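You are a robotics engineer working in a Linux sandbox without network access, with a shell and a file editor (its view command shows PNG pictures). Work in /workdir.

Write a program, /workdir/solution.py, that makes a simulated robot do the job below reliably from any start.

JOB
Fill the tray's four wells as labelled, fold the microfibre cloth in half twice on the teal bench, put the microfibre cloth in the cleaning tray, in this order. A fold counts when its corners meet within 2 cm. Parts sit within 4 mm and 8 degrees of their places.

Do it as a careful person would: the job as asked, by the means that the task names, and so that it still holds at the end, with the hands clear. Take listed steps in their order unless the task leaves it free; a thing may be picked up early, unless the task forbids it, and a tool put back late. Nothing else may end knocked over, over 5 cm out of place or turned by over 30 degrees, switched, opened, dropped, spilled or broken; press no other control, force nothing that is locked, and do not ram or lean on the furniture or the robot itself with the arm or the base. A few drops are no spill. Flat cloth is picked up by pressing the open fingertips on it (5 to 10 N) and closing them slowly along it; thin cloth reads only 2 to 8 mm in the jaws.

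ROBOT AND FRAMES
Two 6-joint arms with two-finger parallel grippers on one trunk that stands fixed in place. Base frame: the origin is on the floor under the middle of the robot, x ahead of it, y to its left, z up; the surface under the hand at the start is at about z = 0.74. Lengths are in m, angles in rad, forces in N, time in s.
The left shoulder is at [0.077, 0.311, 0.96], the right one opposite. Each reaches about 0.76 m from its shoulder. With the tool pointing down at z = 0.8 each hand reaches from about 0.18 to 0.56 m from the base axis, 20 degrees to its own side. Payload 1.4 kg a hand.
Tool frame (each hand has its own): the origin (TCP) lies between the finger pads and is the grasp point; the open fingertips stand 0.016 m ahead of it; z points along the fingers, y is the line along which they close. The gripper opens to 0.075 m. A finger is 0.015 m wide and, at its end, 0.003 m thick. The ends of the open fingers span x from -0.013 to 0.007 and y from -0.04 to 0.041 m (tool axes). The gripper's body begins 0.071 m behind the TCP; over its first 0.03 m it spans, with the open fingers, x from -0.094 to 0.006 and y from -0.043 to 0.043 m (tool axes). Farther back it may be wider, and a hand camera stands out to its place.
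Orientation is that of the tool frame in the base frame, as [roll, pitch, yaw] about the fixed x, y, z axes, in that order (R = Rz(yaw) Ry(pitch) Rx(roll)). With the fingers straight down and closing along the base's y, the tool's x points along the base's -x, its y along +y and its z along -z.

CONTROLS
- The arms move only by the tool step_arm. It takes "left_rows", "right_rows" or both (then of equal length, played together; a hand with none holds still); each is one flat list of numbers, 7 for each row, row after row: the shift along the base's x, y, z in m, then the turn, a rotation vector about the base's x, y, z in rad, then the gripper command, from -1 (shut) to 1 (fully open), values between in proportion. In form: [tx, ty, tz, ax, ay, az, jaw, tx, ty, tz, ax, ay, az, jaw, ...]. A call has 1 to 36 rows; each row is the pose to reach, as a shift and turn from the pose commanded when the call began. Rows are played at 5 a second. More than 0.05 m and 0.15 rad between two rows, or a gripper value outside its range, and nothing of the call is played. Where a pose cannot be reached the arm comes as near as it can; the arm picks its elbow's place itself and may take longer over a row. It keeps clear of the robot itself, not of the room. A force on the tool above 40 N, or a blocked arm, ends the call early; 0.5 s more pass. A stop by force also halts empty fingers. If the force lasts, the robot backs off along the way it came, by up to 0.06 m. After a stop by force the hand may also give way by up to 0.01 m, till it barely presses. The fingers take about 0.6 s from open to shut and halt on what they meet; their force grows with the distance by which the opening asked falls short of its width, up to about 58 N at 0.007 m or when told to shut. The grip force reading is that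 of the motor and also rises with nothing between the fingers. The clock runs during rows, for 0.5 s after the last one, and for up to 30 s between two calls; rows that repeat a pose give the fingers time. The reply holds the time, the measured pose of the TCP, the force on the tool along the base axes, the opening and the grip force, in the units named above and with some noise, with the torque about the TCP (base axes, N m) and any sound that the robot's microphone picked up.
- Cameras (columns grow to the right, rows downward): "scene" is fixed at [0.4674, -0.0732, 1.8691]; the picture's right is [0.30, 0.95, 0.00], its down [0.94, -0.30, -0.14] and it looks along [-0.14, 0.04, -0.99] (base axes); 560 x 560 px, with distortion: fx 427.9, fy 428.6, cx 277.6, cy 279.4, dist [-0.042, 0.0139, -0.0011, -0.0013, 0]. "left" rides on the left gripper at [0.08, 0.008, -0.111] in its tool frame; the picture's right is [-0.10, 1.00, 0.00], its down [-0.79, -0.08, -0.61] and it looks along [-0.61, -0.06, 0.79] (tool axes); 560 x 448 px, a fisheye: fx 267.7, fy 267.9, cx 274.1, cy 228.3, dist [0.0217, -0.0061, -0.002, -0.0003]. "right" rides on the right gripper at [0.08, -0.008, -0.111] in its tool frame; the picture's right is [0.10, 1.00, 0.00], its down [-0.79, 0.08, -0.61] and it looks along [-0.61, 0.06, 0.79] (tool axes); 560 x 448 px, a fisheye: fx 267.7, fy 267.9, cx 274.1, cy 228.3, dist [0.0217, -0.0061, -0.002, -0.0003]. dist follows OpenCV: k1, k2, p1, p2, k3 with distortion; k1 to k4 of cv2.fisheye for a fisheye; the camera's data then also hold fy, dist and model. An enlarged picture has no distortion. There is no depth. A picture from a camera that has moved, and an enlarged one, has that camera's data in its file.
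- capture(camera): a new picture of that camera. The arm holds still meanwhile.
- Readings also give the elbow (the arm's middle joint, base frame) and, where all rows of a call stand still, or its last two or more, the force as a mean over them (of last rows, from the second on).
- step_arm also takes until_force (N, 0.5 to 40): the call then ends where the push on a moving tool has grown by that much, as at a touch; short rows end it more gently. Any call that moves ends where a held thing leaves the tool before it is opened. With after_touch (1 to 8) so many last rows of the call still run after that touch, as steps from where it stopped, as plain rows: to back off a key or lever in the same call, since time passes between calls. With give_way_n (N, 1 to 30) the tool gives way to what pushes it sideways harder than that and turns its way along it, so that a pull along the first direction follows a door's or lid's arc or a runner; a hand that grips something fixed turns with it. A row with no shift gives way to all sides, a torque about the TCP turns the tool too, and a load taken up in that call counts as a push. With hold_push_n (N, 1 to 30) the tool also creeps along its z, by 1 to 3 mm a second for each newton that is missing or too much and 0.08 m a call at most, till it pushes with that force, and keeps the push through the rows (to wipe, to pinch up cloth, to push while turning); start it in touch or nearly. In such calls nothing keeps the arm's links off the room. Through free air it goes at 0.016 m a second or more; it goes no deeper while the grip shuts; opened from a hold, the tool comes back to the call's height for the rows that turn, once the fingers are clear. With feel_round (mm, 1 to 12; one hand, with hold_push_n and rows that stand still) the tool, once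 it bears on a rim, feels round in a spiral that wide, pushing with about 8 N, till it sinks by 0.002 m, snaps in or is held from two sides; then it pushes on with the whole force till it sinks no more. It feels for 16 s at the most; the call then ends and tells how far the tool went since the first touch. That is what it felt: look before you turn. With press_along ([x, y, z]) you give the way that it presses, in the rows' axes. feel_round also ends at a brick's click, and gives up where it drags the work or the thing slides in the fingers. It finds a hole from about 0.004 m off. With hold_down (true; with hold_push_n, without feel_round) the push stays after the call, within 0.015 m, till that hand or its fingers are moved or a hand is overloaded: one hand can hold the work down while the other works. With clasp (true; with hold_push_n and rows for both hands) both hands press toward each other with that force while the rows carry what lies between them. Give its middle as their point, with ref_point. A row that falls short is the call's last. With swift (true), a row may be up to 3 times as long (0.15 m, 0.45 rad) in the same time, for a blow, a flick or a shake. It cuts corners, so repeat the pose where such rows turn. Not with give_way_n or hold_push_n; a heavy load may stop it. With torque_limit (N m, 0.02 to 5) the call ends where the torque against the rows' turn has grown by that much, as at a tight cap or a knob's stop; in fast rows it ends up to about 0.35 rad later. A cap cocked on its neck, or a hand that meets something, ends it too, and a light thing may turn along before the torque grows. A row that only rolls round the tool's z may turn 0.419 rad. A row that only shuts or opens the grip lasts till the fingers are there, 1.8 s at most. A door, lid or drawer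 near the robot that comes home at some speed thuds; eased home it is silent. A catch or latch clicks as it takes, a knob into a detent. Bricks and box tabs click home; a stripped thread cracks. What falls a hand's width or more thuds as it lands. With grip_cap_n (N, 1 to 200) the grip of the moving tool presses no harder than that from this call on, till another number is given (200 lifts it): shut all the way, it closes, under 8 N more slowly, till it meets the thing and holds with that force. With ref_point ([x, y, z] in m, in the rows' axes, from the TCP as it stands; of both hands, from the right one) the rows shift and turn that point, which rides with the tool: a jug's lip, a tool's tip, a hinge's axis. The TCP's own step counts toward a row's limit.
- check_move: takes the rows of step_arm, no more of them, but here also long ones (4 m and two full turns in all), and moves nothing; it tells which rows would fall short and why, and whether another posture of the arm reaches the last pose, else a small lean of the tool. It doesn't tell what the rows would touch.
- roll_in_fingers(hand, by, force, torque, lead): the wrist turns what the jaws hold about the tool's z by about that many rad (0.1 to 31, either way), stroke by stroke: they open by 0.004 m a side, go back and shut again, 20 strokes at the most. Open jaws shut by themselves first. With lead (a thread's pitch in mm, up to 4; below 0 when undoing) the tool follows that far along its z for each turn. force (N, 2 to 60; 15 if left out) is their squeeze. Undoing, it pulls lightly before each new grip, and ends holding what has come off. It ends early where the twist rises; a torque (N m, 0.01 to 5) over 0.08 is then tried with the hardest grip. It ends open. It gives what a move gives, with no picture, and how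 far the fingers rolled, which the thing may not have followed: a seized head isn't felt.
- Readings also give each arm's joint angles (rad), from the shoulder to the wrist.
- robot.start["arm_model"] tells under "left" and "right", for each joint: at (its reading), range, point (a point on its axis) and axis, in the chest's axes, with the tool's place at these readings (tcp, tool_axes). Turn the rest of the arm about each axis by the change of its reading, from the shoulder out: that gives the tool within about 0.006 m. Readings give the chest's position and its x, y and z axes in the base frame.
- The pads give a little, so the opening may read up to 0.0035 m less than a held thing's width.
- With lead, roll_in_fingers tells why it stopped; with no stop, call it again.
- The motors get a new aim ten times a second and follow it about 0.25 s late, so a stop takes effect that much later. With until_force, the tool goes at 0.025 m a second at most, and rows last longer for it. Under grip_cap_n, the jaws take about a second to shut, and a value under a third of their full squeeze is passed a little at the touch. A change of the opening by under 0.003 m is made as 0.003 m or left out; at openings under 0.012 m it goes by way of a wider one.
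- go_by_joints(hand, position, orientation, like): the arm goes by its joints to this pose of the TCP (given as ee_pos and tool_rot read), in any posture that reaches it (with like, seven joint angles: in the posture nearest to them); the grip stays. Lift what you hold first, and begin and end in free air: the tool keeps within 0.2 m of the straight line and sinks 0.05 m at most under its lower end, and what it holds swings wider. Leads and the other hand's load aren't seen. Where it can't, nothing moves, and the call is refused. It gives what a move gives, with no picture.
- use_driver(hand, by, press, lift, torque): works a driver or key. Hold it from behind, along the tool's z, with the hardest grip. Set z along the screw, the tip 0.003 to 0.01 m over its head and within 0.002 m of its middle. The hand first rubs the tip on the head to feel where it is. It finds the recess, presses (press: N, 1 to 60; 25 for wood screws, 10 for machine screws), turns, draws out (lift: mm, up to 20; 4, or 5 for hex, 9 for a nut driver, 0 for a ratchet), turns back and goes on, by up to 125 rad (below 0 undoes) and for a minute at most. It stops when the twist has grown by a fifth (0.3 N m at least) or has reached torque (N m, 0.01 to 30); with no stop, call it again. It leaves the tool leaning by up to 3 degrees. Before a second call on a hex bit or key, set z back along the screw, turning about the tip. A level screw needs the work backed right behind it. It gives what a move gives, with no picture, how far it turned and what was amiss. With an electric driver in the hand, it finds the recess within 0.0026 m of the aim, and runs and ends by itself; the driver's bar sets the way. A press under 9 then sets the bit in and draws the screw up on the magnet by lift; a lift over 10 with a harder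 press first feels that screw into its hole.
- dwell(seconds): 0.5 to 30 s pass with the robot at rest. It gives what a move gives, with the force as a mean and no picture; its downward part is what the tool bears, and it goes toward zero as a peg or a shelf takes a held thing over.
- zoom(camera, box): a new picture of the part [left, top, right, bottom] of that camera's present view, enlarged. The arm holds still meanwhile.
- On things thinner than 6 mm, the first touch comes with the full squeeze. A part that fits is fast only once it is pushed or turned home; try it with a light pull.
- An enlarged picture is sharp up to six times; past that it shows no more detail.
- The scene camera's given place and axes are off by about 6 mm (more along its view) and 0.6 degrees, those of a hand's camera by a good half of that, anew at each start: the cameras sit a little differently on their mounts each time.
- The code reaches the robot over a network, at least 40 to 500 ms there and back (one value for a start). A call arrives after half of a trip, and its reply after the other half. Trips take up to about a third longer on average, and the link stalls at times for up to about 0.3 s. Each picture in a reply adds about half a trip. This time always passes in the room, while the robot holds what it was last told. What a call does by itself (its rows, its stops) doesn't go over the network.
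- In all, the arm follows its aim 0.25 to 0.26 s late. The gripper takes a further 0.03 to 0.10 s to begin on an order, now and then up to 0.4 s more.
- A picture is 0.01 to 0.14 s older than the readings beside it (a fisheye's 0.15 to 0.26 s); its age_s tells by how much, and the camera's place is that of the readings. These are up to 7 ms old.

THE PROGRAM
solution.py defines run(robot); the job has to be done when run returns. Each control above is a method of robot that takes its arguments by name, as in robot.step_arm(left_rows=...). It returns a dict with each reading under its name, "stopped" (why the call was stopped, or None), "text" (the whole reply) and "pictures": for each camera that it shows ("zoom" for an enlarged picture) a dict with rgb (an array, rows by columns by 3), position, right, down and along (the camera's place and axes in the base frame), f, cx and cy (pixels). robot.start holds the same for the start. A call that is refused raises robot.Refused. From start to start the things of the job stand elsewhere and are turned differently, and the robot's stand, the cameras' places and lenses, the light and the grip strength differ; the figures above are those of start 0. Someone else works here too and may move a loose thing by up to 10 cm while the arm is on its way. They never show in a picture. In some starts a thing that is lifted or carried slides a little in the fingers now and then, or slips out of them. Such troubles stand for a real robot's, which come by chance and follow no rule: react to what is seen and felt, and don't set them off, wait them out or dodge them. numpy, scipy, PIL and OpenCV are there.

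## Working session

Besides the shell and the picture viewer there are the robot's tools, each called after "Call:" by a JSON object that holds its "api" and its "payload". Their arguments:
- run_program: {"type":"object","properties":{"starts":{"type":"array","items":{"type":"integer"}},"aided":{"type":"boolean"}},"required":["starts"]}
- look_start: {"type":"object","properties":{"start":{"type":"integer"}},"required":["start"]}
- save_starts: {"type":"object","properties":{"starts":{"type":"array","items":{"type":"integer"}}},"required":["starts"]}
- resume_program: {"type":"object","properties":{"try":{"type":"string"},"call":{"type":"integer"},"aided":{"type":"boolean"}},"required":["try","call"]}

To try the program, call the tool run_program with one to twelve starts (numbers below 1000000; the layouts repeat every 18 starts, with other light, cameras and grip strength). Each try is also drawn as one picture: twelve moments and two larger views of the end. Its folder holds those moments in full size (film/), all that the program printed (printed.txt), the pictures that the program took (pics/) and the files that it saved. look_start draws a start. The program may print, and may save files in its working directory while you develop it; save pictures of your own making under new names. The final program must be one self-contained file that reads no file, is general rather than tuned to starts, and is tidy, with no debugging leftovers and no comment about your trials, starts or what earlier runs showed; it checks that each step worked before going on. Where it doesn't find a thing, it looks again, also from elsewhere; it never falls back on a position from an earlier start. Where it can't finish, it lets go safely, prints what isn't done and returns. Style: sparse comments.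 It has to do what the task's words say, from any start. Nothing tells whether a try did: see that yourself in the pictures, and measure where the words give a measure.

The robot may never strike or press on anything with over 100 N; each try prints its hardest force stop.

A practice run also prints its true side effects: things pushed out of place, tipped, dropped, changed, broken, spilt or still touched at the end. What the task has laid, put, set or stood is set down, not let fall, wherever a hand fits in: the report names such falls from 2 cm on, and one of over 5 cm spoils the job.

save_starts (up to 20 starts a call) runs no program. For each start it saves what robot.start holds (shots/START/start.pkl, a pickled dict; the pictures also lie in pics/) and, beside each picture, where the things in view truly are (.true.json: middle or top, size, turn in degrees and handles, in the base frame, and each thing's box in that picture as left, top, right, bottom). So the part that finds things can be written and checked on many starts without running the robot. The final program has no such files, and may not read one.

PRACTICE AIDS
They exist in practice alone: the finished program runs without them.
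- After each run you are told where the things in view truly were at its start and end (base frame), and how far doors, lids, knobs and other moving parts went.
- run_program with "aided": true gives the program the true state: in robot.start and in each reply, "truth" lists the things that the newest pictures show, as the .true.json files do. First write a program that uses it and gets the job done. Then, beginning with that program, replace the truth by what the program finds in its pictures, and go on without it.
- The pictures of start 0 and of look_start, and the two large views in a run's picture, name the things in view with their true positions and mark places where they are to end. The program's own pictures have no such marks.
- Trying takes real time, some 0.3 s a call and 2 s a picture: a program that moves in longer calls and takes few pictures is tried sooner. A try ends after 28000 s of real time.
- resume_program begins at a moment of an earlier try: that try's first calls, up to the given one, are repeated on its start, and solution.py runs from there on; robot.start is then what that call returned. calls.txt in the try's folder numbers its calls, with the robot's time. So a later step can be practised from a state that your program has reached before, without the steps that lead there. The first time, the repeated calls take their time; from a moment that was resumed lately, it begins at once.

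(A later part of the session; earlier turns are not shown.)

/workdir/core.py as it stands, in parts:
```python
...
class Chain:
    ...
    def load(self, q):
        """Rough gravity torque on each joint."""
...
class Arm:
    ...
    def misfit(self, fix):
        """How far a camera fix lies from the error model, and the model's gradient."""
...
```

Call:
{"api": "run_program", "payload": {"starts": [1,4,7,11,12,14,17,20], "aided": true}}

```text
start 1: the program ran to its end; ended at 105 s after 65 calls; force stops 0; side effects: none; picture: runs/006_start1/film.png
truly, at the start (base frame, m): air blower middle [0.397, 0.367, 0.792], turned -165.0 degrees; screen cleaner middle [0.509, 0.387, 0.794], turned -177.0 degrees; dust brush middle [0.598, 0.407, 0.781], turned 33.0 degrees; swab tube middle [0.481, 0.241, 0.779], turned -53.0 degrees; microfibre cloth middle [0.521, 0.056, 0.742], its own corners [[0.339, 0.185, 0.741], [0.389, -0.124, 0.741], [0.703, -0.069, 0.741], [0.652, 0.231, 0.741]], 99% lying open; teal bench top [0.598, -0.275, 0.74], turned -90.0 degrees; tray top [0.413, -0.265, 0.744], turned -90.0 degrees; cleaning tray middle [0.45, -0.265, 0.754], turned -90.0 degrees
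truly, at the end (base frame, m): air blower middle [0.397, 0.367, 0.792], turned -165.0 degrees; screen cleaner middle [0.509, 0.387, 0.794], turned -177.0 degrees; dust brush middle [0.598, 0.407, 0.781], turned 33.0 degrees; swab tube middle [0.481, 0.241, 0.779], turned -53.0 degrees; microfibre cloth middle [0.521, 0.056, 0.742], its own corners [[0.339, 0.185, 0.741], [0.389, -0.124, 0.741], [0.703, -0.069, 0.741], [0.652, 0.231, 0.741]], 99% lying open; teal bench top [0.598, -0.275, 0.74], turned -90.0 degrees; tray top [0.413, -0.265, 0.744], turned -90.0 degrees; cleaning tray middle [0.45, -0.265, 0.754], turned -90.0 degrees; white phone middle [0.383, -0.54, 0.745], turned -90.0 degrees; green pad middle [0.523, -0.5, 0.744], turned 0.0 degrees; thumb nut middle [0.37, -0.665, 0.747], turned 0.0 degrees; bridge bar middle [0.314, -0.665, 0.745], turned -90.0 degrees

start 4: the program ran to its end; ended at 80 s after 65 calls; force stops 0; side effects: none; picture: runs/006_start4/film.png
truly, at the start (base frame, m): air blower middle [0.396, 0.413, 0.792], turned -144.0 degrees; screen cleaner middle [0.246, 0.412, 0.794], turned 70.0 degrees; dust brush middle [0.322, 0.306, 0.781], turned 153.0 degrees; swab tube middle [0.263, 0.275, 0.779], turned -58.0 degrees; microfibre cloth middle [0.447, 0.114, 0.742], its own corners [[0.288, 0.27, 0.741], [0.288, -0.043, 0.741], [0.607, -0.039, 0.741], [0.604, 0.266, 0.741]], 98% lying open; teal bench top [0.498, -0.225, 0.74], turned -90.0 degrees; tray top [0.313, -0.215, 0.744], turned -90.0 degrees; cleaning tray middle [0.35, -0.215, 0.754], turned -90.0 degrees
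truly, at the end (base frame, m): air blower middle [0.396, 0.413, 0.792], turned -144.0 degrees; screen cleaner middle [0.246, 0.412, 0.794], turned 70.0 degrees; dust brush middle [0.322, 0.306, 0.781], turned 153.0 degrees; swab tube middle [0.263, 0.275, 0.779], turned -58.0 degrees; microfibre cloth middle [0.447, 0.114, 0.742], its own corners [[0.288, 0.27, 0.741], [0.288, -0.043, 0.741], [0.607, -0.039, 0.741], [0.604, 0.266, 0.741]], 98% lying open; teal bench top [0.498, -0.225, 0.74], turned -90.0 degrees; tray top [0.313, -0.215, 0.744], turned -90.0 degrees; cleaning tray middle [0.35, -0.215, 0.754], turned -90.0 degrees; green pad middle [0.423, -0.45, 0.744], turned 0.0 degrees; white phone middle [0.283, -0.49, 0.745], turned -90.0 degrees

start 7: the program crashed; ended at 32 s after 32 calls; force stops 0; side effects: none; picture: runs/006_start7/film.png
truly, at the start (base frame, m): air blower middle [0.564, 0.321, 0.792], turned -71.0 degrees; screen cleaner middle [0.615, 0.39, 0.794], turned -155.0 degrees; dust brush middle [0.346, 0.227, 0.781], turned 138.0 degrees; swab tube middle [0.361, 0.297, 0.779], turned -93.0 degrees; microfibre cloth middle [0.516, 0.047, 0.742], its own corners [[0.337, 0.18, 0.741], [0.38, -0.13, 0.741], [0.695, -0.083, 0.741], [0.65, 0.219, 0.741]], 99% lying open; teal bench top [0.598, -0.275, 0.74], turned -90.0 degrees; tray top [0.413, -0.265, 0.744], turned -90.0 degrees; cleaning tray middle [0.45, -0.265, 0.754], turned -90.0 degrees
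truly, at the end (base frame, m): air blower middle [0.564, 0.321, 0.792], turned -71.0 degrees; screen cleaner middle [0.615, 0.39, 0.794], turned -155.0 degrees; dust brush middle [0.346, 0.227, 0.781], turned 138.0 degrees; swab tube middle [0.361, 0.297, 0.779], turned -93.0 degrees; microfibre cloth middle [0.516, 0.047, 0.742], its own corners [[0.337, 0.18, 0.741], [0.38, -0.13, 0.741], [0.695, -0.083, 0.741], [0.65, 0.219, 0.741]], 99% lying open; teal bench top [0.598, -0.275, 0.74], turned -90.0 degrees; tray top [0.413, -0.265, 0.744], turned -90.0 degrees; cleaning tray middle [0.45, -0.265, 0.754], turned -90.0 degrees; white phone middle [0.383, -0.54, 0.745], turned -90.0 degrees; green pad middle [0.523, -0.5, 0.744], turned 0.0 degrees
Traceback (most recent call last):
  File "solution.py", line 14, in run
    rig.park(*rig.arms)
    ~~~~~~~~^^^^^^^^^^^
  File "/workdir/core.py", line 611, in park
    self.swing({arm: (np.array([0.13, 0.57 * arm.side, 1.0]), tool(1.2 * arm.side), arm.jaw) for arm in arms})
    ~~~~~~~~~~^^^^^^^^^^^^^^^^^^^^^^^^^^^^^^^^^^^^^^^^^^^^^^^^^^^^^^^^^^^^^^^^^^^^^^^^^^^^^^^^^^^^^^^^^^^^^^^^
  File "/workdir/core.py", line 545, in swing
    raise OutOfReach(f'the {arm.name} hand cannot reach {np.round(p, 2)}')
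core.OutOfReach: the left hand cannot reach [0.13 0.57 1.  ]

start 11: the program ran to its end; ended at 74 s after 65 calls; force stops 0; side effects: none; picture: runs/006_start11/film.png
truly, at the start (base frame, m): air blower middle [0.444, 0.444, 0.792], turned -100.0 degrees; screen cleaner middle [0.265, 0.491, 0.794], turned -112.0 degrees; dust brush middle [0.248, 0.429, 0.781], turned -83.0 degrees; swab tube middle [0.235, 0.329, 0.779], turned -120.0 degrees; microfibre cloth middle [0.398, 0.103, 0.742], its own corners [[0.239, 0.259, 0.741], [0.239, -0.054, 0.741], [0.558, -0.049, 0.741], [0.554, 0.256, 0.741]], 96% lying open; teal bench top [0.498, -0.225, 0.74], turned -90.0 degrees; tray top [0.313, -0.215, 0.744], turned -90.0 degrees; cleaning tray middle [0.35, -0.215, 0.754], turned -90.0 degrees
truly, at the end (base frame, m): air blower middle [0.444, 0.444, 0.792], turned -100.0 degrees; screen cleaner middle [0.265, 0.491, 0.794], turned -112.0 degrees; dust brush middle [0.248, 0.429, 0.781], turned -83.0 degrees; swab tube middle [0.235, 0.329, 0.779], turned -120.0 degrees; microfibre cloth middle [0.398, 0.103, 0.742], its own corners [[0.239, 0.259, 0.741], [0.239, -0.054, 0.741], [0.558, -0.049, 0.741], [0.554, 0.256, 0.741]], 96% lying open; teal bench top [0.498, -0.225, 0.74], turned -90.0 degrees; tray top [0.313, -0.215, 0.744], turned -90.0 degrees; cleaning tray middle [0.35, -0.215, 0.754], turned -90.0 degrees; green pad middle [0.423, -0.45, 0.744], turned 0.0 degrees; white phone middle [0.283, -0.49, 0.745], turned -90.0 degrees; thumb nut middle [0.328, -0.615, 0.747], turned 0.0 degrees; thumb nut middle [0.27, -0.615, 0.747], turned 0.0 degrees; bridge bar middle [0.214, -0.615, 0.745], turned -90.0 degrees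; leaflet middle [0.667, -0.615, 0.873], turned -90.0 degrees

start 12: the program ran to its end; ended at 100 s after 66 calls; force stops 0; side effects: none; picture: runs/006_start12/film.png
truly, at the start (base frame, m): air blower middle [0.65, 0.352, 0.792], turned -174.0 degrees; screen cleaner middle [0.367, 0.382, 0.794], turned -34.0 degrees; dust brush middle [0.416, 0.292, 0.781], turned 70.0 degrees; swab tube middle [0.402, 0.221, 0.779], turned -109.0 degrees; microfibre cloth middle [0.565, 0.003, 0.742], its own corners [[0.384, 0.132, 0.741], [0.432, -0.176, 0.741], [0.746, -0.123, 0.741], [0.696, 0.178, 0.741]], 99% lying open; teal bench top [0.648, -0.325, 0.74], turned -90.0 degrees; tray top [0.463, -0.315, 0.744], turned -90.0 degrees; cleaning tray middle [0.5, -0.315, 0.754], turned -90.0 degrees
truly, at the end (base frame, m): air blower middle [0.65, 0.352, 0.792], turned -174.0 degrees; screen cleaner middle [0.367, 0.382, 0.794], turned -34.0 degrees; dust brush middle [0.416, 0.292, 0.781], turned 70.0 degrees; swab tube middle [0.402, 0.221, 0.779], turned -109.0 degrees; microfibre cloth middle [0.565, 0.003, 0.742], its own corners [[0.384, 0.132, 0.741], [0.432, -0.176, 0.741], [0.746, -0.123, 0.741], [0.696, 0.178, 0.741]], 99% lying open; teal bench top [0.648, -0.325, 0.74], turned -90.0 degrees; tray top [0.463, -0.315, 0.744], turned -90.0 degrees; cleaning tray middle [0.5, -0.315, 0.754], turned -90.0 degrees; white phone middle [0.433, -0.59, 0.745], turned -90.0 degrees; green pad middle [0.573, -0.55, 0.744], turned 0.0 degrees

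start 14: the program ran to its end; ended at 86 s after 66 calls; force stops 0; side effects: none; picture: runs/006_start14/film.png
truly, at the start (base frame, m): air blower middle [0.584, 0.35, 0.792], turned -96.0 degrees; screen cleaner middle [0.354, 0.275, 0.794], turned -32.0 degrees; dust brush middle [0.619, 0.184, 0.781], turned 59.0 degrees; swab tube middle [0.491, 0.25, 0.779], turned -61.0 degrees; microfibre cloth middle [0.489, -0.041, 0.742], its own corners [[0.31, 0.091, 0.741], [0.353, -0.218, 0.741], [0.668, -0.17, 0.741], [0.623, 0.131, 0.741]], 99% lying open; teal bench top [0.598, -0.375, 0.74], turned -90.0 degrees; tray top [0.413, -0.365, 0.744], turned -90.0 degrees; cleaning tray middle [0.45, -0.365, 0.754], turned -90.0 degrees
truly, at the end (base frame, m): air blower middle [0.584, 0.35, 0.792], turned -96.0 degrees; screen cleaner middle [0.354, 0.275, 0.794], turned -32.0 degrees; dust brush middle [0.619, 0.184, 0.781], turned 59.0 degrees; swab tube middle [0.491, 0.25, 0.779], turned -61.0 degrees; microfibre cloth middle [0.489, -0.041, 0.742], its own corners [[0.31, 0.091, 0.741], [0.353, -0.218, 0.741], [0.668, -0.17, 0.741], [0.623, 0.131, 0.741]], 99% lying open; teal bench top [0.598, -0.375, 0.74], turned -90.0 degrees; tray top [0.413, -0.365, 0.744], turned -90.0 degrees; cleaning tray middle [0.45, -0.365, 0.754], turned -90.0 degrees; green pad middle [0.523, -0.6, 0.744], turned 0.0 degrees; white phone middle [0.383, -0.64, 0.745], turned -90.0 degrees

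start 17: the program ran to its end; ended at 105 s after 65 calls; force stops 0; side effects: none; picture: runs/006_start17/film.png
truly, at the start (base frame, m): air blower middle [0.561, 0.263, 0.792], turned 15.0 degrees; screen cleaner middle [0.4, 0.379, 0.794], turned -144.0 degrees; dust brush middle [0.323, 0.4, 0.781], turned 180.0 degrees; swab tube middle [0.275, 0.219, 0.779], turned -91.0 degrees; microfibre cloth middle [0.494, 0.062, 0.742], its own corners [[0.336, 0.22, 0.741], [0.333, -0.093, 0.741], [0.652, -0.092, 0.741], [0.652, 0.213, 0.741]], 98% lying open; teal bench top [0.598, -0.275, 0.74], turned -90.0 degrees; tray top [0.413, -0.265, 0.744], turned -90.0 degrees; cleaning tray middle [0.45, -0.265, 0.754], turned -90.0 degrees
truly, at the end (base frame, m): air blower middle [0.561, 0.263, 0.792], turned 15.0 degrees; screen cleaner middle [0.4, 0.379, 0.794], turned -144.0 degrees; dust brush middle [0.323, 0.4, 0.781], turned 180.0 degrees; swab tube middle [0.275, 0.219, 0.779], turned -91.0 degrees; microfibre cloth middle [0.494, 0.062, 0.742], its own corners [[0.336, 0.22, 0.741], [0.333, -0.093, 0.741], [0.652, -0.092, 0.741], [0.652, 0.213, 0.741]], 98% lying open; teal bench top [0.598, -0.275, 0.74], turned -90.0 degrees; tray top [0.413, -0.265, 0.744], turned -90.0 degrees; cleaning tray middle [0.45, -0.265, 0.754], turned -90.0 degrees; white phone middle [0.383, -0.54, 0.745], turned -90.0 degrees; green pad middle [0.523, -0.5, 0.744], turned 0.0 degrees; bridge bar middle [0.314, -0.665, 0.745], turned -90.0 degrees

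start 20: the program ran to its end; ended at 105 s after 64 calls; force stops 0; side effects: none; picture: runs/006_start20/film.png
truly, at the start (base frame, m): air blower middle [0.344, 0.215, 0.792], turned -28.0 degrees; screen cleaner middle [0.293, 0.291, 0.794], turned 150.0 degrees; dust brush middle [0.243, 0.389, 0.781], turned -7.0 degrees; swab tube middle [0.242, 0.263, 0.779], turned -93.0 degrees; microfibre cloth middle [0.389, 0.001, 0.742], its own corners [[0.207, 0.129, 0.741], [0.257, -0.179, 0.741], [0.571, -0.124, 0.741], [0.519, 0.177, 0.741]], 99% lying open; teal bench top [0.498, -0.325, 0.74], turned -90.0 degrees; tray top [0.313, -0.315, 0.744], turned -90.0 degrees; cleaning tray middle [0.35, -0.315, 0.754], turned -90.0 degrees
truly, at the end (base frame, m): air blower middle [0.344, 0.215, 0.792], turned -28.0 degrees; screen cleaner middle [0.293, 0.291, 0.794], turned 150.0 degrees; dust brush middle [0.243, 0.389, 0.781], turned -7.0 degrees; swab tube middle [0.242, 0.263, 0.779], turned -93.0 degrees; microfibre cloth middle [0.389, 0.001, 0.742], its own corners [[0.207, 0.129, 0.741], [0.257, -0.179, 0.741], [0.571, -0.124, 0.741], [0.519, 0.177, 0.741]], 99% lying open; teal bench top [0.498, -0.325, 0.74], turned -90.0 degrees; tray top [0.313, -0.315, 0.744], turned -90.0 degrees; cleaning tray middle [0.35, -0.315, 0.754], turned -90.0 degrees; green pad middle [0.423, -0.55, 0.744], turned 0.0 degrees; white phone middle [0.283, -0.59, 0.745], turned -90.0 degrees
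```

```bash
cd /workdir; for s in 1 7 12 14; do echo == $s; cat runs/006_start$s/dev.txt | grep -v "miss \[.*\]$\|CHECK" ; grep goal runs/006_start$s/dev.txt | head -3; done; python3 - <<'EOF'
from core import *
import pickle,glob
np.set_printoptions(precision=2,suppress=True,linewidth=200)
S=[]
for f in sorted(glob.glob('runs/006*/cp_cal.pkl')):
    rig=pickle.load(open(f,'rb'))
    print(f[5:17],[ (len(a.seats),len(a.fixes),np.median(a.seats,0)[:3]*1e3,a.errors[18:21]*1e3) for a in rig.arms], np.std([a.misfit(x)[0] for a in rig.arms for x in a.fixes],0)*1e3)
    S+=[np.median(a.seats,0) for a in rig.arms]
print(np.mean(S,0)*1e3,np.std(S,0)*1e3)
EOF
```

```text
== 1
cpu 1.248743356 map 728
left seats [-2.3  -0.36  0.72 -1.33  0.    2.23] [-2.27 -0.36  0.76 -0.83  0.    1.39] [-2.26 -0.36  0.75 -0.75  0.    1.26]
 err [ -8.1  -1.9   9.9  40.9 -10.9 -44.4   0.    0.7   0.3   9.1   5.9  -0.   -2.   -1.8  -0.6  -0.7  -3.2  -1.6   0.7   0.3  -0.1   6.2  -7.5  -1.6]
 mount [ 0.0771  0.0072 -0.1112]
right seats [-3.12  1.18 -0.15  0.81  0.   -1.33] [-3.13  1.14 -0.28  1.59  0.   -2.59] [-3.09  1.14 -0.19  0.7   0.   -1.15]
 err [  3.  -12.9  18.5   5.1 -15.5  16.9   0.    0.7   0.3   6.6   7.3  -0.   -2.   -1.4  -0.4  -0.3  -3.6  -1.7   1.    0.1  -0.2  -1.7  -5.1  -1. ]
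 mount [ 0.0771 -0.0073 -0.1104]
goal [1.9 1.7 2.1 2.8] droop [-1. -1. -3. -0. -0.  0.] pred miss [ 1.3 -0.5  0.4  1.3 -0.9  1.4]
goal [2.5 1.3 2.  3.6] droop [-0.  5. -3.  3.  4.  3.] pred miss [-0.6 -0.6 -0.7 -5.9 -4.5  2.8]
goal [6.6 1.8 3.9 3.5] droop [ -0. -13.  -1.   4.   2.  -1.] pred miss [-0.   0.8 -0.3 -4.2 -2.6 -1.5]
== 7
cpu 1.3749637029999997 map 805
left seats [-4.73  2.08  1.25 -0.83  0.    1.35] [-4.79  2.06  1.32 -0.89  0.    1.46] [-4.77  2.08  1.19 -1.45  0.    2.38]
 err [  20.   -43.5   42.4 -154.2   -3.4   64.4    0.     0.8    0.8    5.9   10.3    0.1   -2.8    0.6   -1.9    0.5   -3.7   -1.9    1.5    0.2   -0.3   -0.6   -1.9   -1.2]
 mount [ 0.0762  0.0098 -0.1107]
right seats [-2.18 -0.82  3.66 -1.86  0.    3.03] [-2.15 -0.8   3.61 -1.94  0.    3.15] [-2.18 -0.86  3.55 -1.25  0.    2.03]
 err [-24.9  14.7 -22.3  -5.7  -5.7  -6.4   0.    0.5  -0.7   7.1   6.4   0.   -1.7  -1.4   0.3  -0.8  -3.2  -1.8  -0.1   0.    0.    2.5   0.2  -0.2]
 mount [ 0.0783 -0.0082 -0.1063]
== 12
cpu 1.320466825 map 845
left seats [ 0.24 -3.86 -0.5  -0.76  0.    1.24] [ 0.25 -3.85 -0.44 -1.26  0.    2.07] [ 0.26 -3.86 -0.46 -1.26  0.    2.07]
 err [  0.5 -13.2  14.5  10.5   6.1 -45.4   0.    0.9   0.2   7.6   7.3  -0.   -2.5  -1.7  -0.8  -0.6  -3.6  -1.6   0.9   0.2  -0.2  -0.4  -3.2  -1.5]
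 mount [ 0.081   0.0041 -0.1118]
right seats [-1.98 -2.89 -4.71 -2.43  0.    3.96] [-1.91 -2.95 -4.79 -2.62  0.    4.26] [-1.98 -2.93 -4.81 -1.9   0.    3.09]
 err [-10.3  -6.6  13.5  18.5 -33.2  73.8   0.    0.9   0.2   6.7   5.3  -0.   -1.6  -1.7  -0.5  -0.1  -3.6  -1.6   0.5  -0.    0.1  -2.3  -2.9   0.5]
 mount [ 0.0785 -0.0108 -0.115 ]
goal [1.5 3.1 2.  1.7] droop [-0.  0. -3.  0.  1.  2.] pred miss [ 1.7 -0.6 -0.2 -1.4 -2.2 -0.9]
goal [1.5 5.7 2.1 4.6] droop [  2. -12.  -7.   0.   4.   1.] pred miss [ 0.4 -3.4 -1.4 -5.9 -0.2 -0.4]
goal [3.8 2.  5.2 2.2] droop [ 3.  4. -9.  2.  3.  4.] pred miss [ 0.7 -1.7 -1.8 -7.3  1.7 -0.3]
== 14
cpu 1.394624463 map 810
left seats [ 1.63 -1.1   2.57 -2.7   0.    4.47] [ 1.69 -1.11  2.46 -2.75  0.    4.56] [ 1.67 -1.1   2.5  -2.71  0.    4.49]
 err [ -3.6 -10.5  13.6   7.8 -11.5  33.9   0.    0.7   0.3   7.7   7.9  -0.   -2.3  -1.7  -0.8  -0.8  -3.5  -1.4   0.7   0.3  -0.2   1.5  -0.4  -2.2]
 mount [ 0.0816  0.0076 -0.1089]
right seats [-0.56  0.25  0.32 -1.03  0.    1.68] [-0.63  0.25  0.14  0.67  0.   -1.1 ] [-0.66  0.26  0.13  0.07  0.   -0.12]
 err [ -7.5  -7.7  10.7  18.8 -25.4 -17.6   0.    0.7   0.1   7.    6.7  -0.   -2.1  -1.8  -0.4  -0.7  -3.7  -1.6   0.5  -0.   -0.    1.1   1.1  -0.4]
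 mount [ 0.0793 -0.0081 -0.1098]
goal [0.6 4.1 2.1 2.7] droop [-2. -8. -3. -4. -1. -1.] pred miss [ 1.4  0.2  0.2 -0.6  1.1  1. ]
goal [7.4 3.4 2.  4.7] droop [ 3. -4. -6. -1. -2.  0.] pred miss [ 0.3 -3.  -1.5 -5.9  1.   1.1]
goal [2.6 1.4 2.6 1. ] droop [ 3. -6. -9.  3.  3. -1.] pred miss [ 0.3 -0.  -1.5 -1.8  1.3  2.9]
006_start1/c [(3, 5, array([-2.27, -0.36,  0.75]), array([ 0.7 ,  0.29, -0.11])), (3, 5, array([-3.12,  1.14, -0.19]), array([ 1.  ,  0.08, -0.16]))] [0.44 0.83 0.31 4.48 1.62 1.49]
006_start11/ [(3, 5, array([-3.07,  0.88, -1.27]), array([ 0.94,  0.19, -0.32])), (3, 5, array([-2.4 , -0.07, -4.53]), array([ 0.32,  0.07, -0.06]))] [0.47 0.57 0.62 3.13 1.47 2.09]
006_start12/ [(3, 5, array([ 0.25, -3.86, -0.46]), array([ 0.9 ,  0.25, -0.18])), (3, 5, array([-1.98, -2.93, -4.79]), array([ 0.5 , -0.01,  0.06]))] [0.22 0.75 0.21 3.73 1.15 1.41]
006_start14/ [(3, 5, array([ 1.67, -1.1 ,  2.5 ]), array([ 0.71,  0.25, -0.23])), (3, 5, array([-0.63,  0.25,  0.14]), array([ 0.5 , -0.  , -0.02]))] [0.39 0.57 0.22 1.98 2.11 1.39]
006_start17/ [(3, 5, array([-4.58, -1.51,  0.79]), array([ 0.69,  0.12, -0.22])), (3, 5, array([-6.07,  1.9 , -3.07]), array([ 0.96,  0.25, -0.09]))] [0.4  0.63 0.23 3.33 0.82 1.59]
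006_start20/ [(3, 5, array([-5.89,  0.21,  4.06]), array([ 1.06,  0.07, -0.36])), (3, 5, array([-4.89,  1.17,  3.45]), array([ 0.92,  0.04, -0.28]))] [0.37 0.54 0.35 2.06 1.75 0.89]
006_start4/c [(3, 5, array([ 0.68, -1.56, -0.83]), array([ 0.73,  0.2 , -0.25])), (3, 5, array([-6.85, -5.54,  2.45]), array([ 0.85,  0.06, -0.15]))] [0.41 0.84 0.45 4.78 2.77 1.58]
006_start7/c [(3, 5, array([-4.77,  2.08,  1.25]), array([ 1.47,  0.19, -0.31])), (3, 5, array([-2.18, -0.82,  3.61]), array([-0.06,  0.02,  0.05]))] [1.28 0.88 0.83 1.14 4.94 2.01]
[-2.88 -0.63  0.24 -0.63  0.    1.04] [2.45 2.03 2.63 1.51 0.   2.48]
```

```bash
cd /workdir && ls && cat src/10_base.py && cat src/20_cam.py
```

```text
__pycache__
build.sh
core.py
dev.py
harness.py
mont.py
pics
runs
shots
solution.py
src
start0
tmp
vis.py
"""Fill the tray's wells, fold the cloth twice and lay it in the tray.

The scene camera maps the specks in the bench top. The hand cameras find themselves
on that map, which gives each arm's joint errors; all moves are planned in true poses.
"""
import cv2
import numpy as np
from scipy import ndimage
from scipy.optimize import least_squares
from scipy.spatial import cKDTree
from scipy.spatial.transform import Rotation

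BENCH = 0.74
UP = np.array([0.0, 0.0, 1.0])
DOWN = np.diag([-1.0, 1.0, -1.0])
OPEN = 0.075
TIP = 0.016
JOINTS = [0, 1, 3, 4, 5, 6]


class Trouble(Exception):
    """A step that did not work."""


class OutOfReach(Trouble):
    """A move that the arm cannot make."""


# ---------------------------------------------------------------- geometry

def rot(v):
    return cv2.Rodrigues(np.asarray(v, float))[0]


def rotvec(R):
    return Rotation.from_matrix(R).as_rotvec()


def nearest_rotation(M):
    u, _, v = np.linalg.svd(np.asarray(M, float))
    return u @ v


def norm(v):
    return np.linalg.norm(v, axis=-1)


def unit(v):
    v = np.asarray(v, float)
    return v / (norm(v)[..., None] + 1e-12)


def wrap(a):
    return (a + np.pi) % (2 * np.pi) - np.pi


def heading(a):
    return np.array([np.cos(a), np.sin(a), 0.0])


def bearing(v):
    return np.arctan2(v[1], v[0])


def at(p, z):
    return np.array([p[0], p[1], z])


def tool(yaw, tilt=0.0):
    """Fingers down, leaning by tilt toward the heading yaw, closing across it."""
    return rot([0, 0, yaw]) @ rot([0, -tilt, 0]) @ DOWN


def yaw_tilt(R):
    yaw = bearing(np.cross(R[:, 1], UP))
    return yaw, np.arctan2(R[:, 2] @ heading(yaw), -R[2, 2])


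def skew(v):
    return np.cross(np.eye(3), np.asarray(v)[..., None, :])


def line(a, b, step=0.025, turn=0.1, rows=1):
    """Poses (position, rotation, opening) from after a up to b."""
    w = rotvec(b[1] @ a[1].T)
    n = int(max(rows, np.ceil(norm(b[0] - a[0]) / step), np.ceil(norm(w) / turn)))
    return [(a[0] + (b[0] - a[0]) * s, rot(w * s) @ a[1], a[2] + (b[2] - a[2]) * s)
            for s in np.arange(1, n + 1) / n]


def route(poses, **pace):
    return [p for a, b in zip(poses, poses[1:]) for p in line(a, b, **pace)]


class Chain:
    """Kinematics of one arm."""

    def __init__(self, model, chest):
        self.q0 = np.array(model['at'])[JOINTS]
        self.limits = np.array(model['range'])[JOINTS]
        self.points = np.array(model['point'])[JOINTS] + chest
        self.axes = unit(np.array(model['axis'])[JOINTS])
        self.p0 = np.array(model['tcp']) + chest
        self.R0 = nearest_rotation(np.array(model['tool_axes']).T)

    def frames(self, q):
        R, t, points, axes = np.eye(3), np.zeros(3), [], []
        for point, axis, angle in zip(self.points, self.axes, q - self.q0):
            points.append(R @ point + t)
            axes.append(R @ axis)
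            R = R @ rot(axis * angle)
            t = points[-1] - R @ point
        return R @ self.p0 + t, R @ self.R0, np.array(points), np.array(axes)

    def pose(self, q):
        return self.frames(q)[:2]

    def solve(self, p, R, q):
        """Joint angles for a pose, and how far they miss it."""
        for _ in range(30):
            now, turned, points, axes = self.frames(q)
            miss = np.r_[p - now, 0.2 * rotvec(R @ turned.T)]
            if np.abs(miss).max() < 3e-5:
                break
            J = np.vstack([np.cross(axes, now - points).T, 0.2 * axes.T])
            step = np.linalg.solve(J.T @ J + 1e-5 * np.eye(6), J.T @ miss)
            q = q + step * min(1.0, 0.4 / np.abs(step).max())
            q[2] = max(q[2], 0.3)
        return q, norm(miss)

    def load(self, q):
        """Rough gravity torque on each joint."""
        p, _, points, axes = self.frames(q)
        centres = [points[0], (points[1] + points[2]) / 2, (points[2] + points[3]) / 2,
                   points[4], points[5], 0.7 * points[5] + 0.3 * p]
        masses = np.array([0.0, 1.2, 0.9, 0.4, 0.35, 0.7])
        levers = np.triu(np.ones((6, 6)))[..., None] * (np.array(centres) - points[:, None])
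        return (axes * np.cross(masses @ levers, -9.8 * UP)).sum(1)


# ---------------------------------------------------------------- cameras

class View:
    """A picture with its camera."""

    def __init__(self, picture):
        self.rgb = picture['rgb']
        self.p = np.array(picture['position'], float)
        self.R = nearest_rotation(np.array([picture[k] for k in ('right', 'down', 'along')]).T)
        self.f = np.array([picture['f'], picture.get('fy', picture['f'])])
        self.c = np.array([picture['cx'], picture['cy']])
        self.model = picture.get('model')
        self.k = np.array(picture.get('dist', []), float)
        self.hand = None

    def _distort(self, x):
        if self.model != 'radial':
            return x
        k, a, b = self.k, x[..., :1], x[..., 1:]
        r = np.minimum(a * a + b * b, 2.0)
        tangent = [2 * k[2] * a * b + k[3] * (r + 2 * a * a), 2 * k[3] * a * b + k[2] * (r + 2 * b * b)]
        return x * (1 + k[0] * r + k[1] * r ** 2 + k[4] * r ** 3) + np.concatenate(tangent, -1)

    def _fisheye(self, t):
        return 1 + sum(k * t ** (2 * i + 2) for i, k in enumerate(self.k))

    def project(self, points):
        X = (np.asarray(points, float) - self.p) @ self.R
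        if self.model == 'fisheye':
            t = np.minimum(np.arctan2(norm(X[..., :2]), X[..., 2]), 1.6)[..., None]
            x = unit(X[..., :2]) * t * self._fisheye(t)
        else:
            x = self._distort(X[..., :2] / np.maximum(X[..., 2:], 1e-3))
        return x * self.f + self.c

    def rays(self, pixels):
        """Directions in the camera's axes."""
        d = (np.asarray(pixels, float) - self.c) / self.f
        if self.model == 'fisheye':
            t = r = norm(d)[..., None]
            for _ in range(6):
                t = r / self._fisheye(t)
            return np.concatenate([unit(d) * np.sin(t), np.cos(t)], -1)
        x = d
        for _ in range(6):
            x = x + d - self._distort(x)
        return unit(np.concatenate([x, np.ones_like(x[..., :1])], -1))

    def ground(self, pixels, z=BENCH):
        d = self.rays(pixels) @ self.R.T
        return self.p + d * (z - self.p[2]) / np.minimum(d[..., 2:], -1e-3)

    def inside(self, pixels, margin=0):
        size = np.array(self.rgb.shape[1::-1])
        ok = ((pixels >= margin) & (pixels <= size - 1 - margin)).all(-1)
        return ok & (norm(pixels - self.c) < 285 - margin) if self.model == 'fisheye' else ok

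    def box(self, points, margin=4):
        """A square zoom box round some points."""
        px = self.project(points).reshape(-1, 2)
        size = np.array(self.rgb.shape[1::-1]) - 1
        half = np.clip(np.ptp(px, axis=0).max() / 2 + margin, 35, size.min() / 2)
        mid = np.clip((px.min(0) + px.max(0)) / 2, half, size - half)
        return [int(v) for v in np.r_[mid - half, mid + half]]


def sample(image, pixels):
    flat = np.asarray(pixels, np.float32).reshape(-1, 2)
    padded = np.zeros((-(-len(flat) // 1000) * 1000, 2), np.float32)
    padded[:len(flat)] = flat
    out = cv2.remap(image, padded.reshape(-1, 1000, 2), None, cv2.INTER_LINEAR, borderMode=cv2.BORDER_REPLICATE)
    return out.reshape(len(padded), -1)[:len(flat)].reshape(np.shape(pixels)[:-1] + image.shape[2:])


def channels(rgb, blur=3):
    return np.moveaxis(cv2.medianBlur(rgb, blur).astype(np.float32) + 2, -1, 0)


def teal(rgb):
    r, g, b = channels(rgb, 5)
    return (r < 0.82 * g) & (b > 0.75 * g) & (b < 1.4 * g) & (g > 40)


def specks(rgb, least):
    """Light and dark specks in the bench top: pixels and signed strengths."""
    bench = ndimage.binary_closing(teal(rgb), iterations=2).astype(np.uint8)
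    bench = cv2.erode(bench, np.ones((11, 11), np.uint8), borderValue=0) > 0
    if bench.sum() < 500:
        return np.zeros((0, 2)), np.zeros(0)
    grey = np.log(rgb.astype(np.float32) @ np.float32([0.3, 0.4, 0.3]) + 8)
    d = cv2.GaussianBlur(grey, (0, 0), 1.1) - cv2.GaussianBlur(grey, (0, 0), 2.2)
    d /= 1.48 * np.median(np.abs(d[bench])) + 1e-6
    size = np.abs(d)
    y, x = np.nonzero(bench & (size > least) & (size >= cv2.dilate(size, np.ones((7, 7), np.uint8))))
    xx = d[y, x + 1] + d[y, x - 1] - 2 * d[y, x]
    yy = d[y + 1, x] + d[y - 1, x] - 2 * d[y, x]
    xy = (d[y + 1, x + 1] + d[y - 1, x - 1] - d[y + 1, x - 1] - d[y - 1, x + 1]) / 4
    round_ = xx * yy - xy ** 2 > 0.13 * (xx + yy) ** 2
    x, y, xx, yy = x[round_], y[round_], xx[round_], yy[round_]
    return np.c_[x - (d[y, x + 1] - d[y, x - 1]) / (2 * xx), y - (d[y + 1, x] - d[y - 1, x]) / (2 * yy)], d[y, x]


def bench_hits(p, R, rays, pivot):
    """Where rays meet the bench, and how that follows a shift and a turn about pivot."""
    w = rays @ R.T
    fall = np.minimum(w[:, 2], -0.05)
    reach = (BENCH - p[2]) / fall
    hits = p + w * reach[:, None]
    A = np.tile(np.eye(3)[:2], (len(w), 1, 1))
    A[:, :, 2] = -w[:, :2] / fall[:, None]
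    return hits[:, :2], np.concatenate([A, -A @ skew(hits - pivot)], 2), reach


def moved(p, R, x, pivot):
    return pivot + x[:3] + rot(x[3:]) @ (p - pivot), rot(x[3:]) @ R


class SpeckMap:
    """The bench's specks as the scene camera sees them."""

    def __init__(self, view):
        self.p, self.R = view.p, view.R
        self.rays, self.signs = np.zeros((0, 3)), np.zeros(0)
        self.place(self.p, self.R)

    def place(self, p, R):
        self.p, self.R = p, R
        self.xy, self.J, _ = bench_hits(p, R, self.rays, p)
        self.tree = cKDTree(np.c_[self.xy, self.signs])

    def add(self, view):
        pixels, strength = specks(view.rgb, 4.5)
        rays, signs = view.rays(pixels), np.sign(strength)
        new = self.tree.query(np.c_[bench_hits(self.p, self.R, rays, self.p)[0], signs])[0] > 0.002
        self.rays, self.signs = np.vstack([self.rays, rays[new]]), np.r_[self.signs, signs[new]]
        self.place(self.p, self.R)

    def _search(self, hits, J, noise, signs, prior, beam=120):
        """Beam search over the pairings of specks, with a Kalman update for each."""
        X, P, score = np.zeros((1, 6)), prior[None], np.zeros(1)
        for hit, Ji, N, sign in zip(hits, J, noise, signs):
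            guess = hit + X @ Ji.T
            PJ = P @ Ji.T
            S = Ji @ PJ + 2 * N
            W = np.linalg.inv(S)
            k = 24 if len(X) < beam else 6
            e = self.xy[self.tree.query(np.c_[guess, np.full(len(X), sign)], k)[1]] - guess[:, None]
            gain = np.log(6.4e-5) - 0.5 * (np.log(np.linalg.det(S))[:, None] + np.einsum('bki,bij,bkj->bk', e, W, e))
            gain = (np.c_[gain, np.full(len(X), np.log(0.4))] + score[:, None]).ravel()
            best = np.argsort(-gain)[:beam]
            b, c = np.divmod(best, k + 1)
            K = (PJ @ W)[b] * (c < k)[:, None, None]
            X = X[b] + np.einsum('bij,bj->bi', K, e[b, np.minimum(c, k - 1)])
            P, score = P[b] - K @ PJ[b].transpose(0, 2, 1), gain[best]
        return X[0], P[0], score[0]

    def locate(self, view, pivot, shift, turn):
        """The camera's true pose, its information, and how it follows the scene camera's pose."""
        pixels, strength = specks(view.rgb, 3.8)
        if len(pixels) < 6 or len(self.xy) < 100:
            return None
        rays, signs = view.rays(pixels), np.sign(strength)
        hits, J, reach = bench_hits(view.p, view.R, rays, pivot)
        usable = (reach < 0.5) & (np.abs(J[:, :, 2]).max(1) < 3) & (self.tree.query(np.c_[hits, signs])[0] < 0.04)
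        keep = [i for i in np.argsort(-np.minimum(np.abs(strength), 9) / np.sqrt(reach)) if usable[i]]
        if len(keep) < 6:
            return None
        rays, signs, hits, J, reach = rays[keep], signs[keep], hits[keep], J[keep], reach[keep]
        noise = J[:, :, :3] @ J[:, :, :3].transpose(0, 2, 1) * (reach[:, None, None] * 0.0026) ** 2
        noise += np.eye(2) * 0.0004 ** 2
        prior = np.diag(np.repeat([shift, turn], 3) ** 2)
        x, C, score = self._search(hits[:45], J[:45], noise[:45], signs[:45], prior)
        if score < (25 if turn > 0.02 else 12):
            return None
        guess = hits + J @ x
        for _ in range(5):
            match = self.tree.query(np.c_[guess, signs])[1]
            e = self.xy[match] - guess
            good = np.einsum('ni,nij,nj->n', e, np.linalg.inv(noise + J @ C @ J.transpose(0, 2, 1)), e) < 8
            p, R = moved(view.p, view.R, x, pivot)
            hits, J, _ = bench_hits(p, R, rays, pivot + x[:3])
            JW = J[good].transpose(0, 2, 1) @ np.linalg.inv(noise[good])
            info = (JW @ J[good]).sum(0)
            C = np.linalg.inv(info + np.linalg.inv(prior))
            dx = C @ (np.einsum('nij,nj->i', JW, (self.xy[match] - hits)[good]) - np.linalg.solve(prior, x))
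            x = np.r_[x[:3] + dx[:3], rotvec(rot(dx[3:]) @ rot(x[3:]))]
            guess = hits + J @ dx
        if good.sum() < 8:
            return None
        return moved(view.p, view.R, x, pivot), C, C @ (JW @ self.J[match[good]]).sum(0)
```

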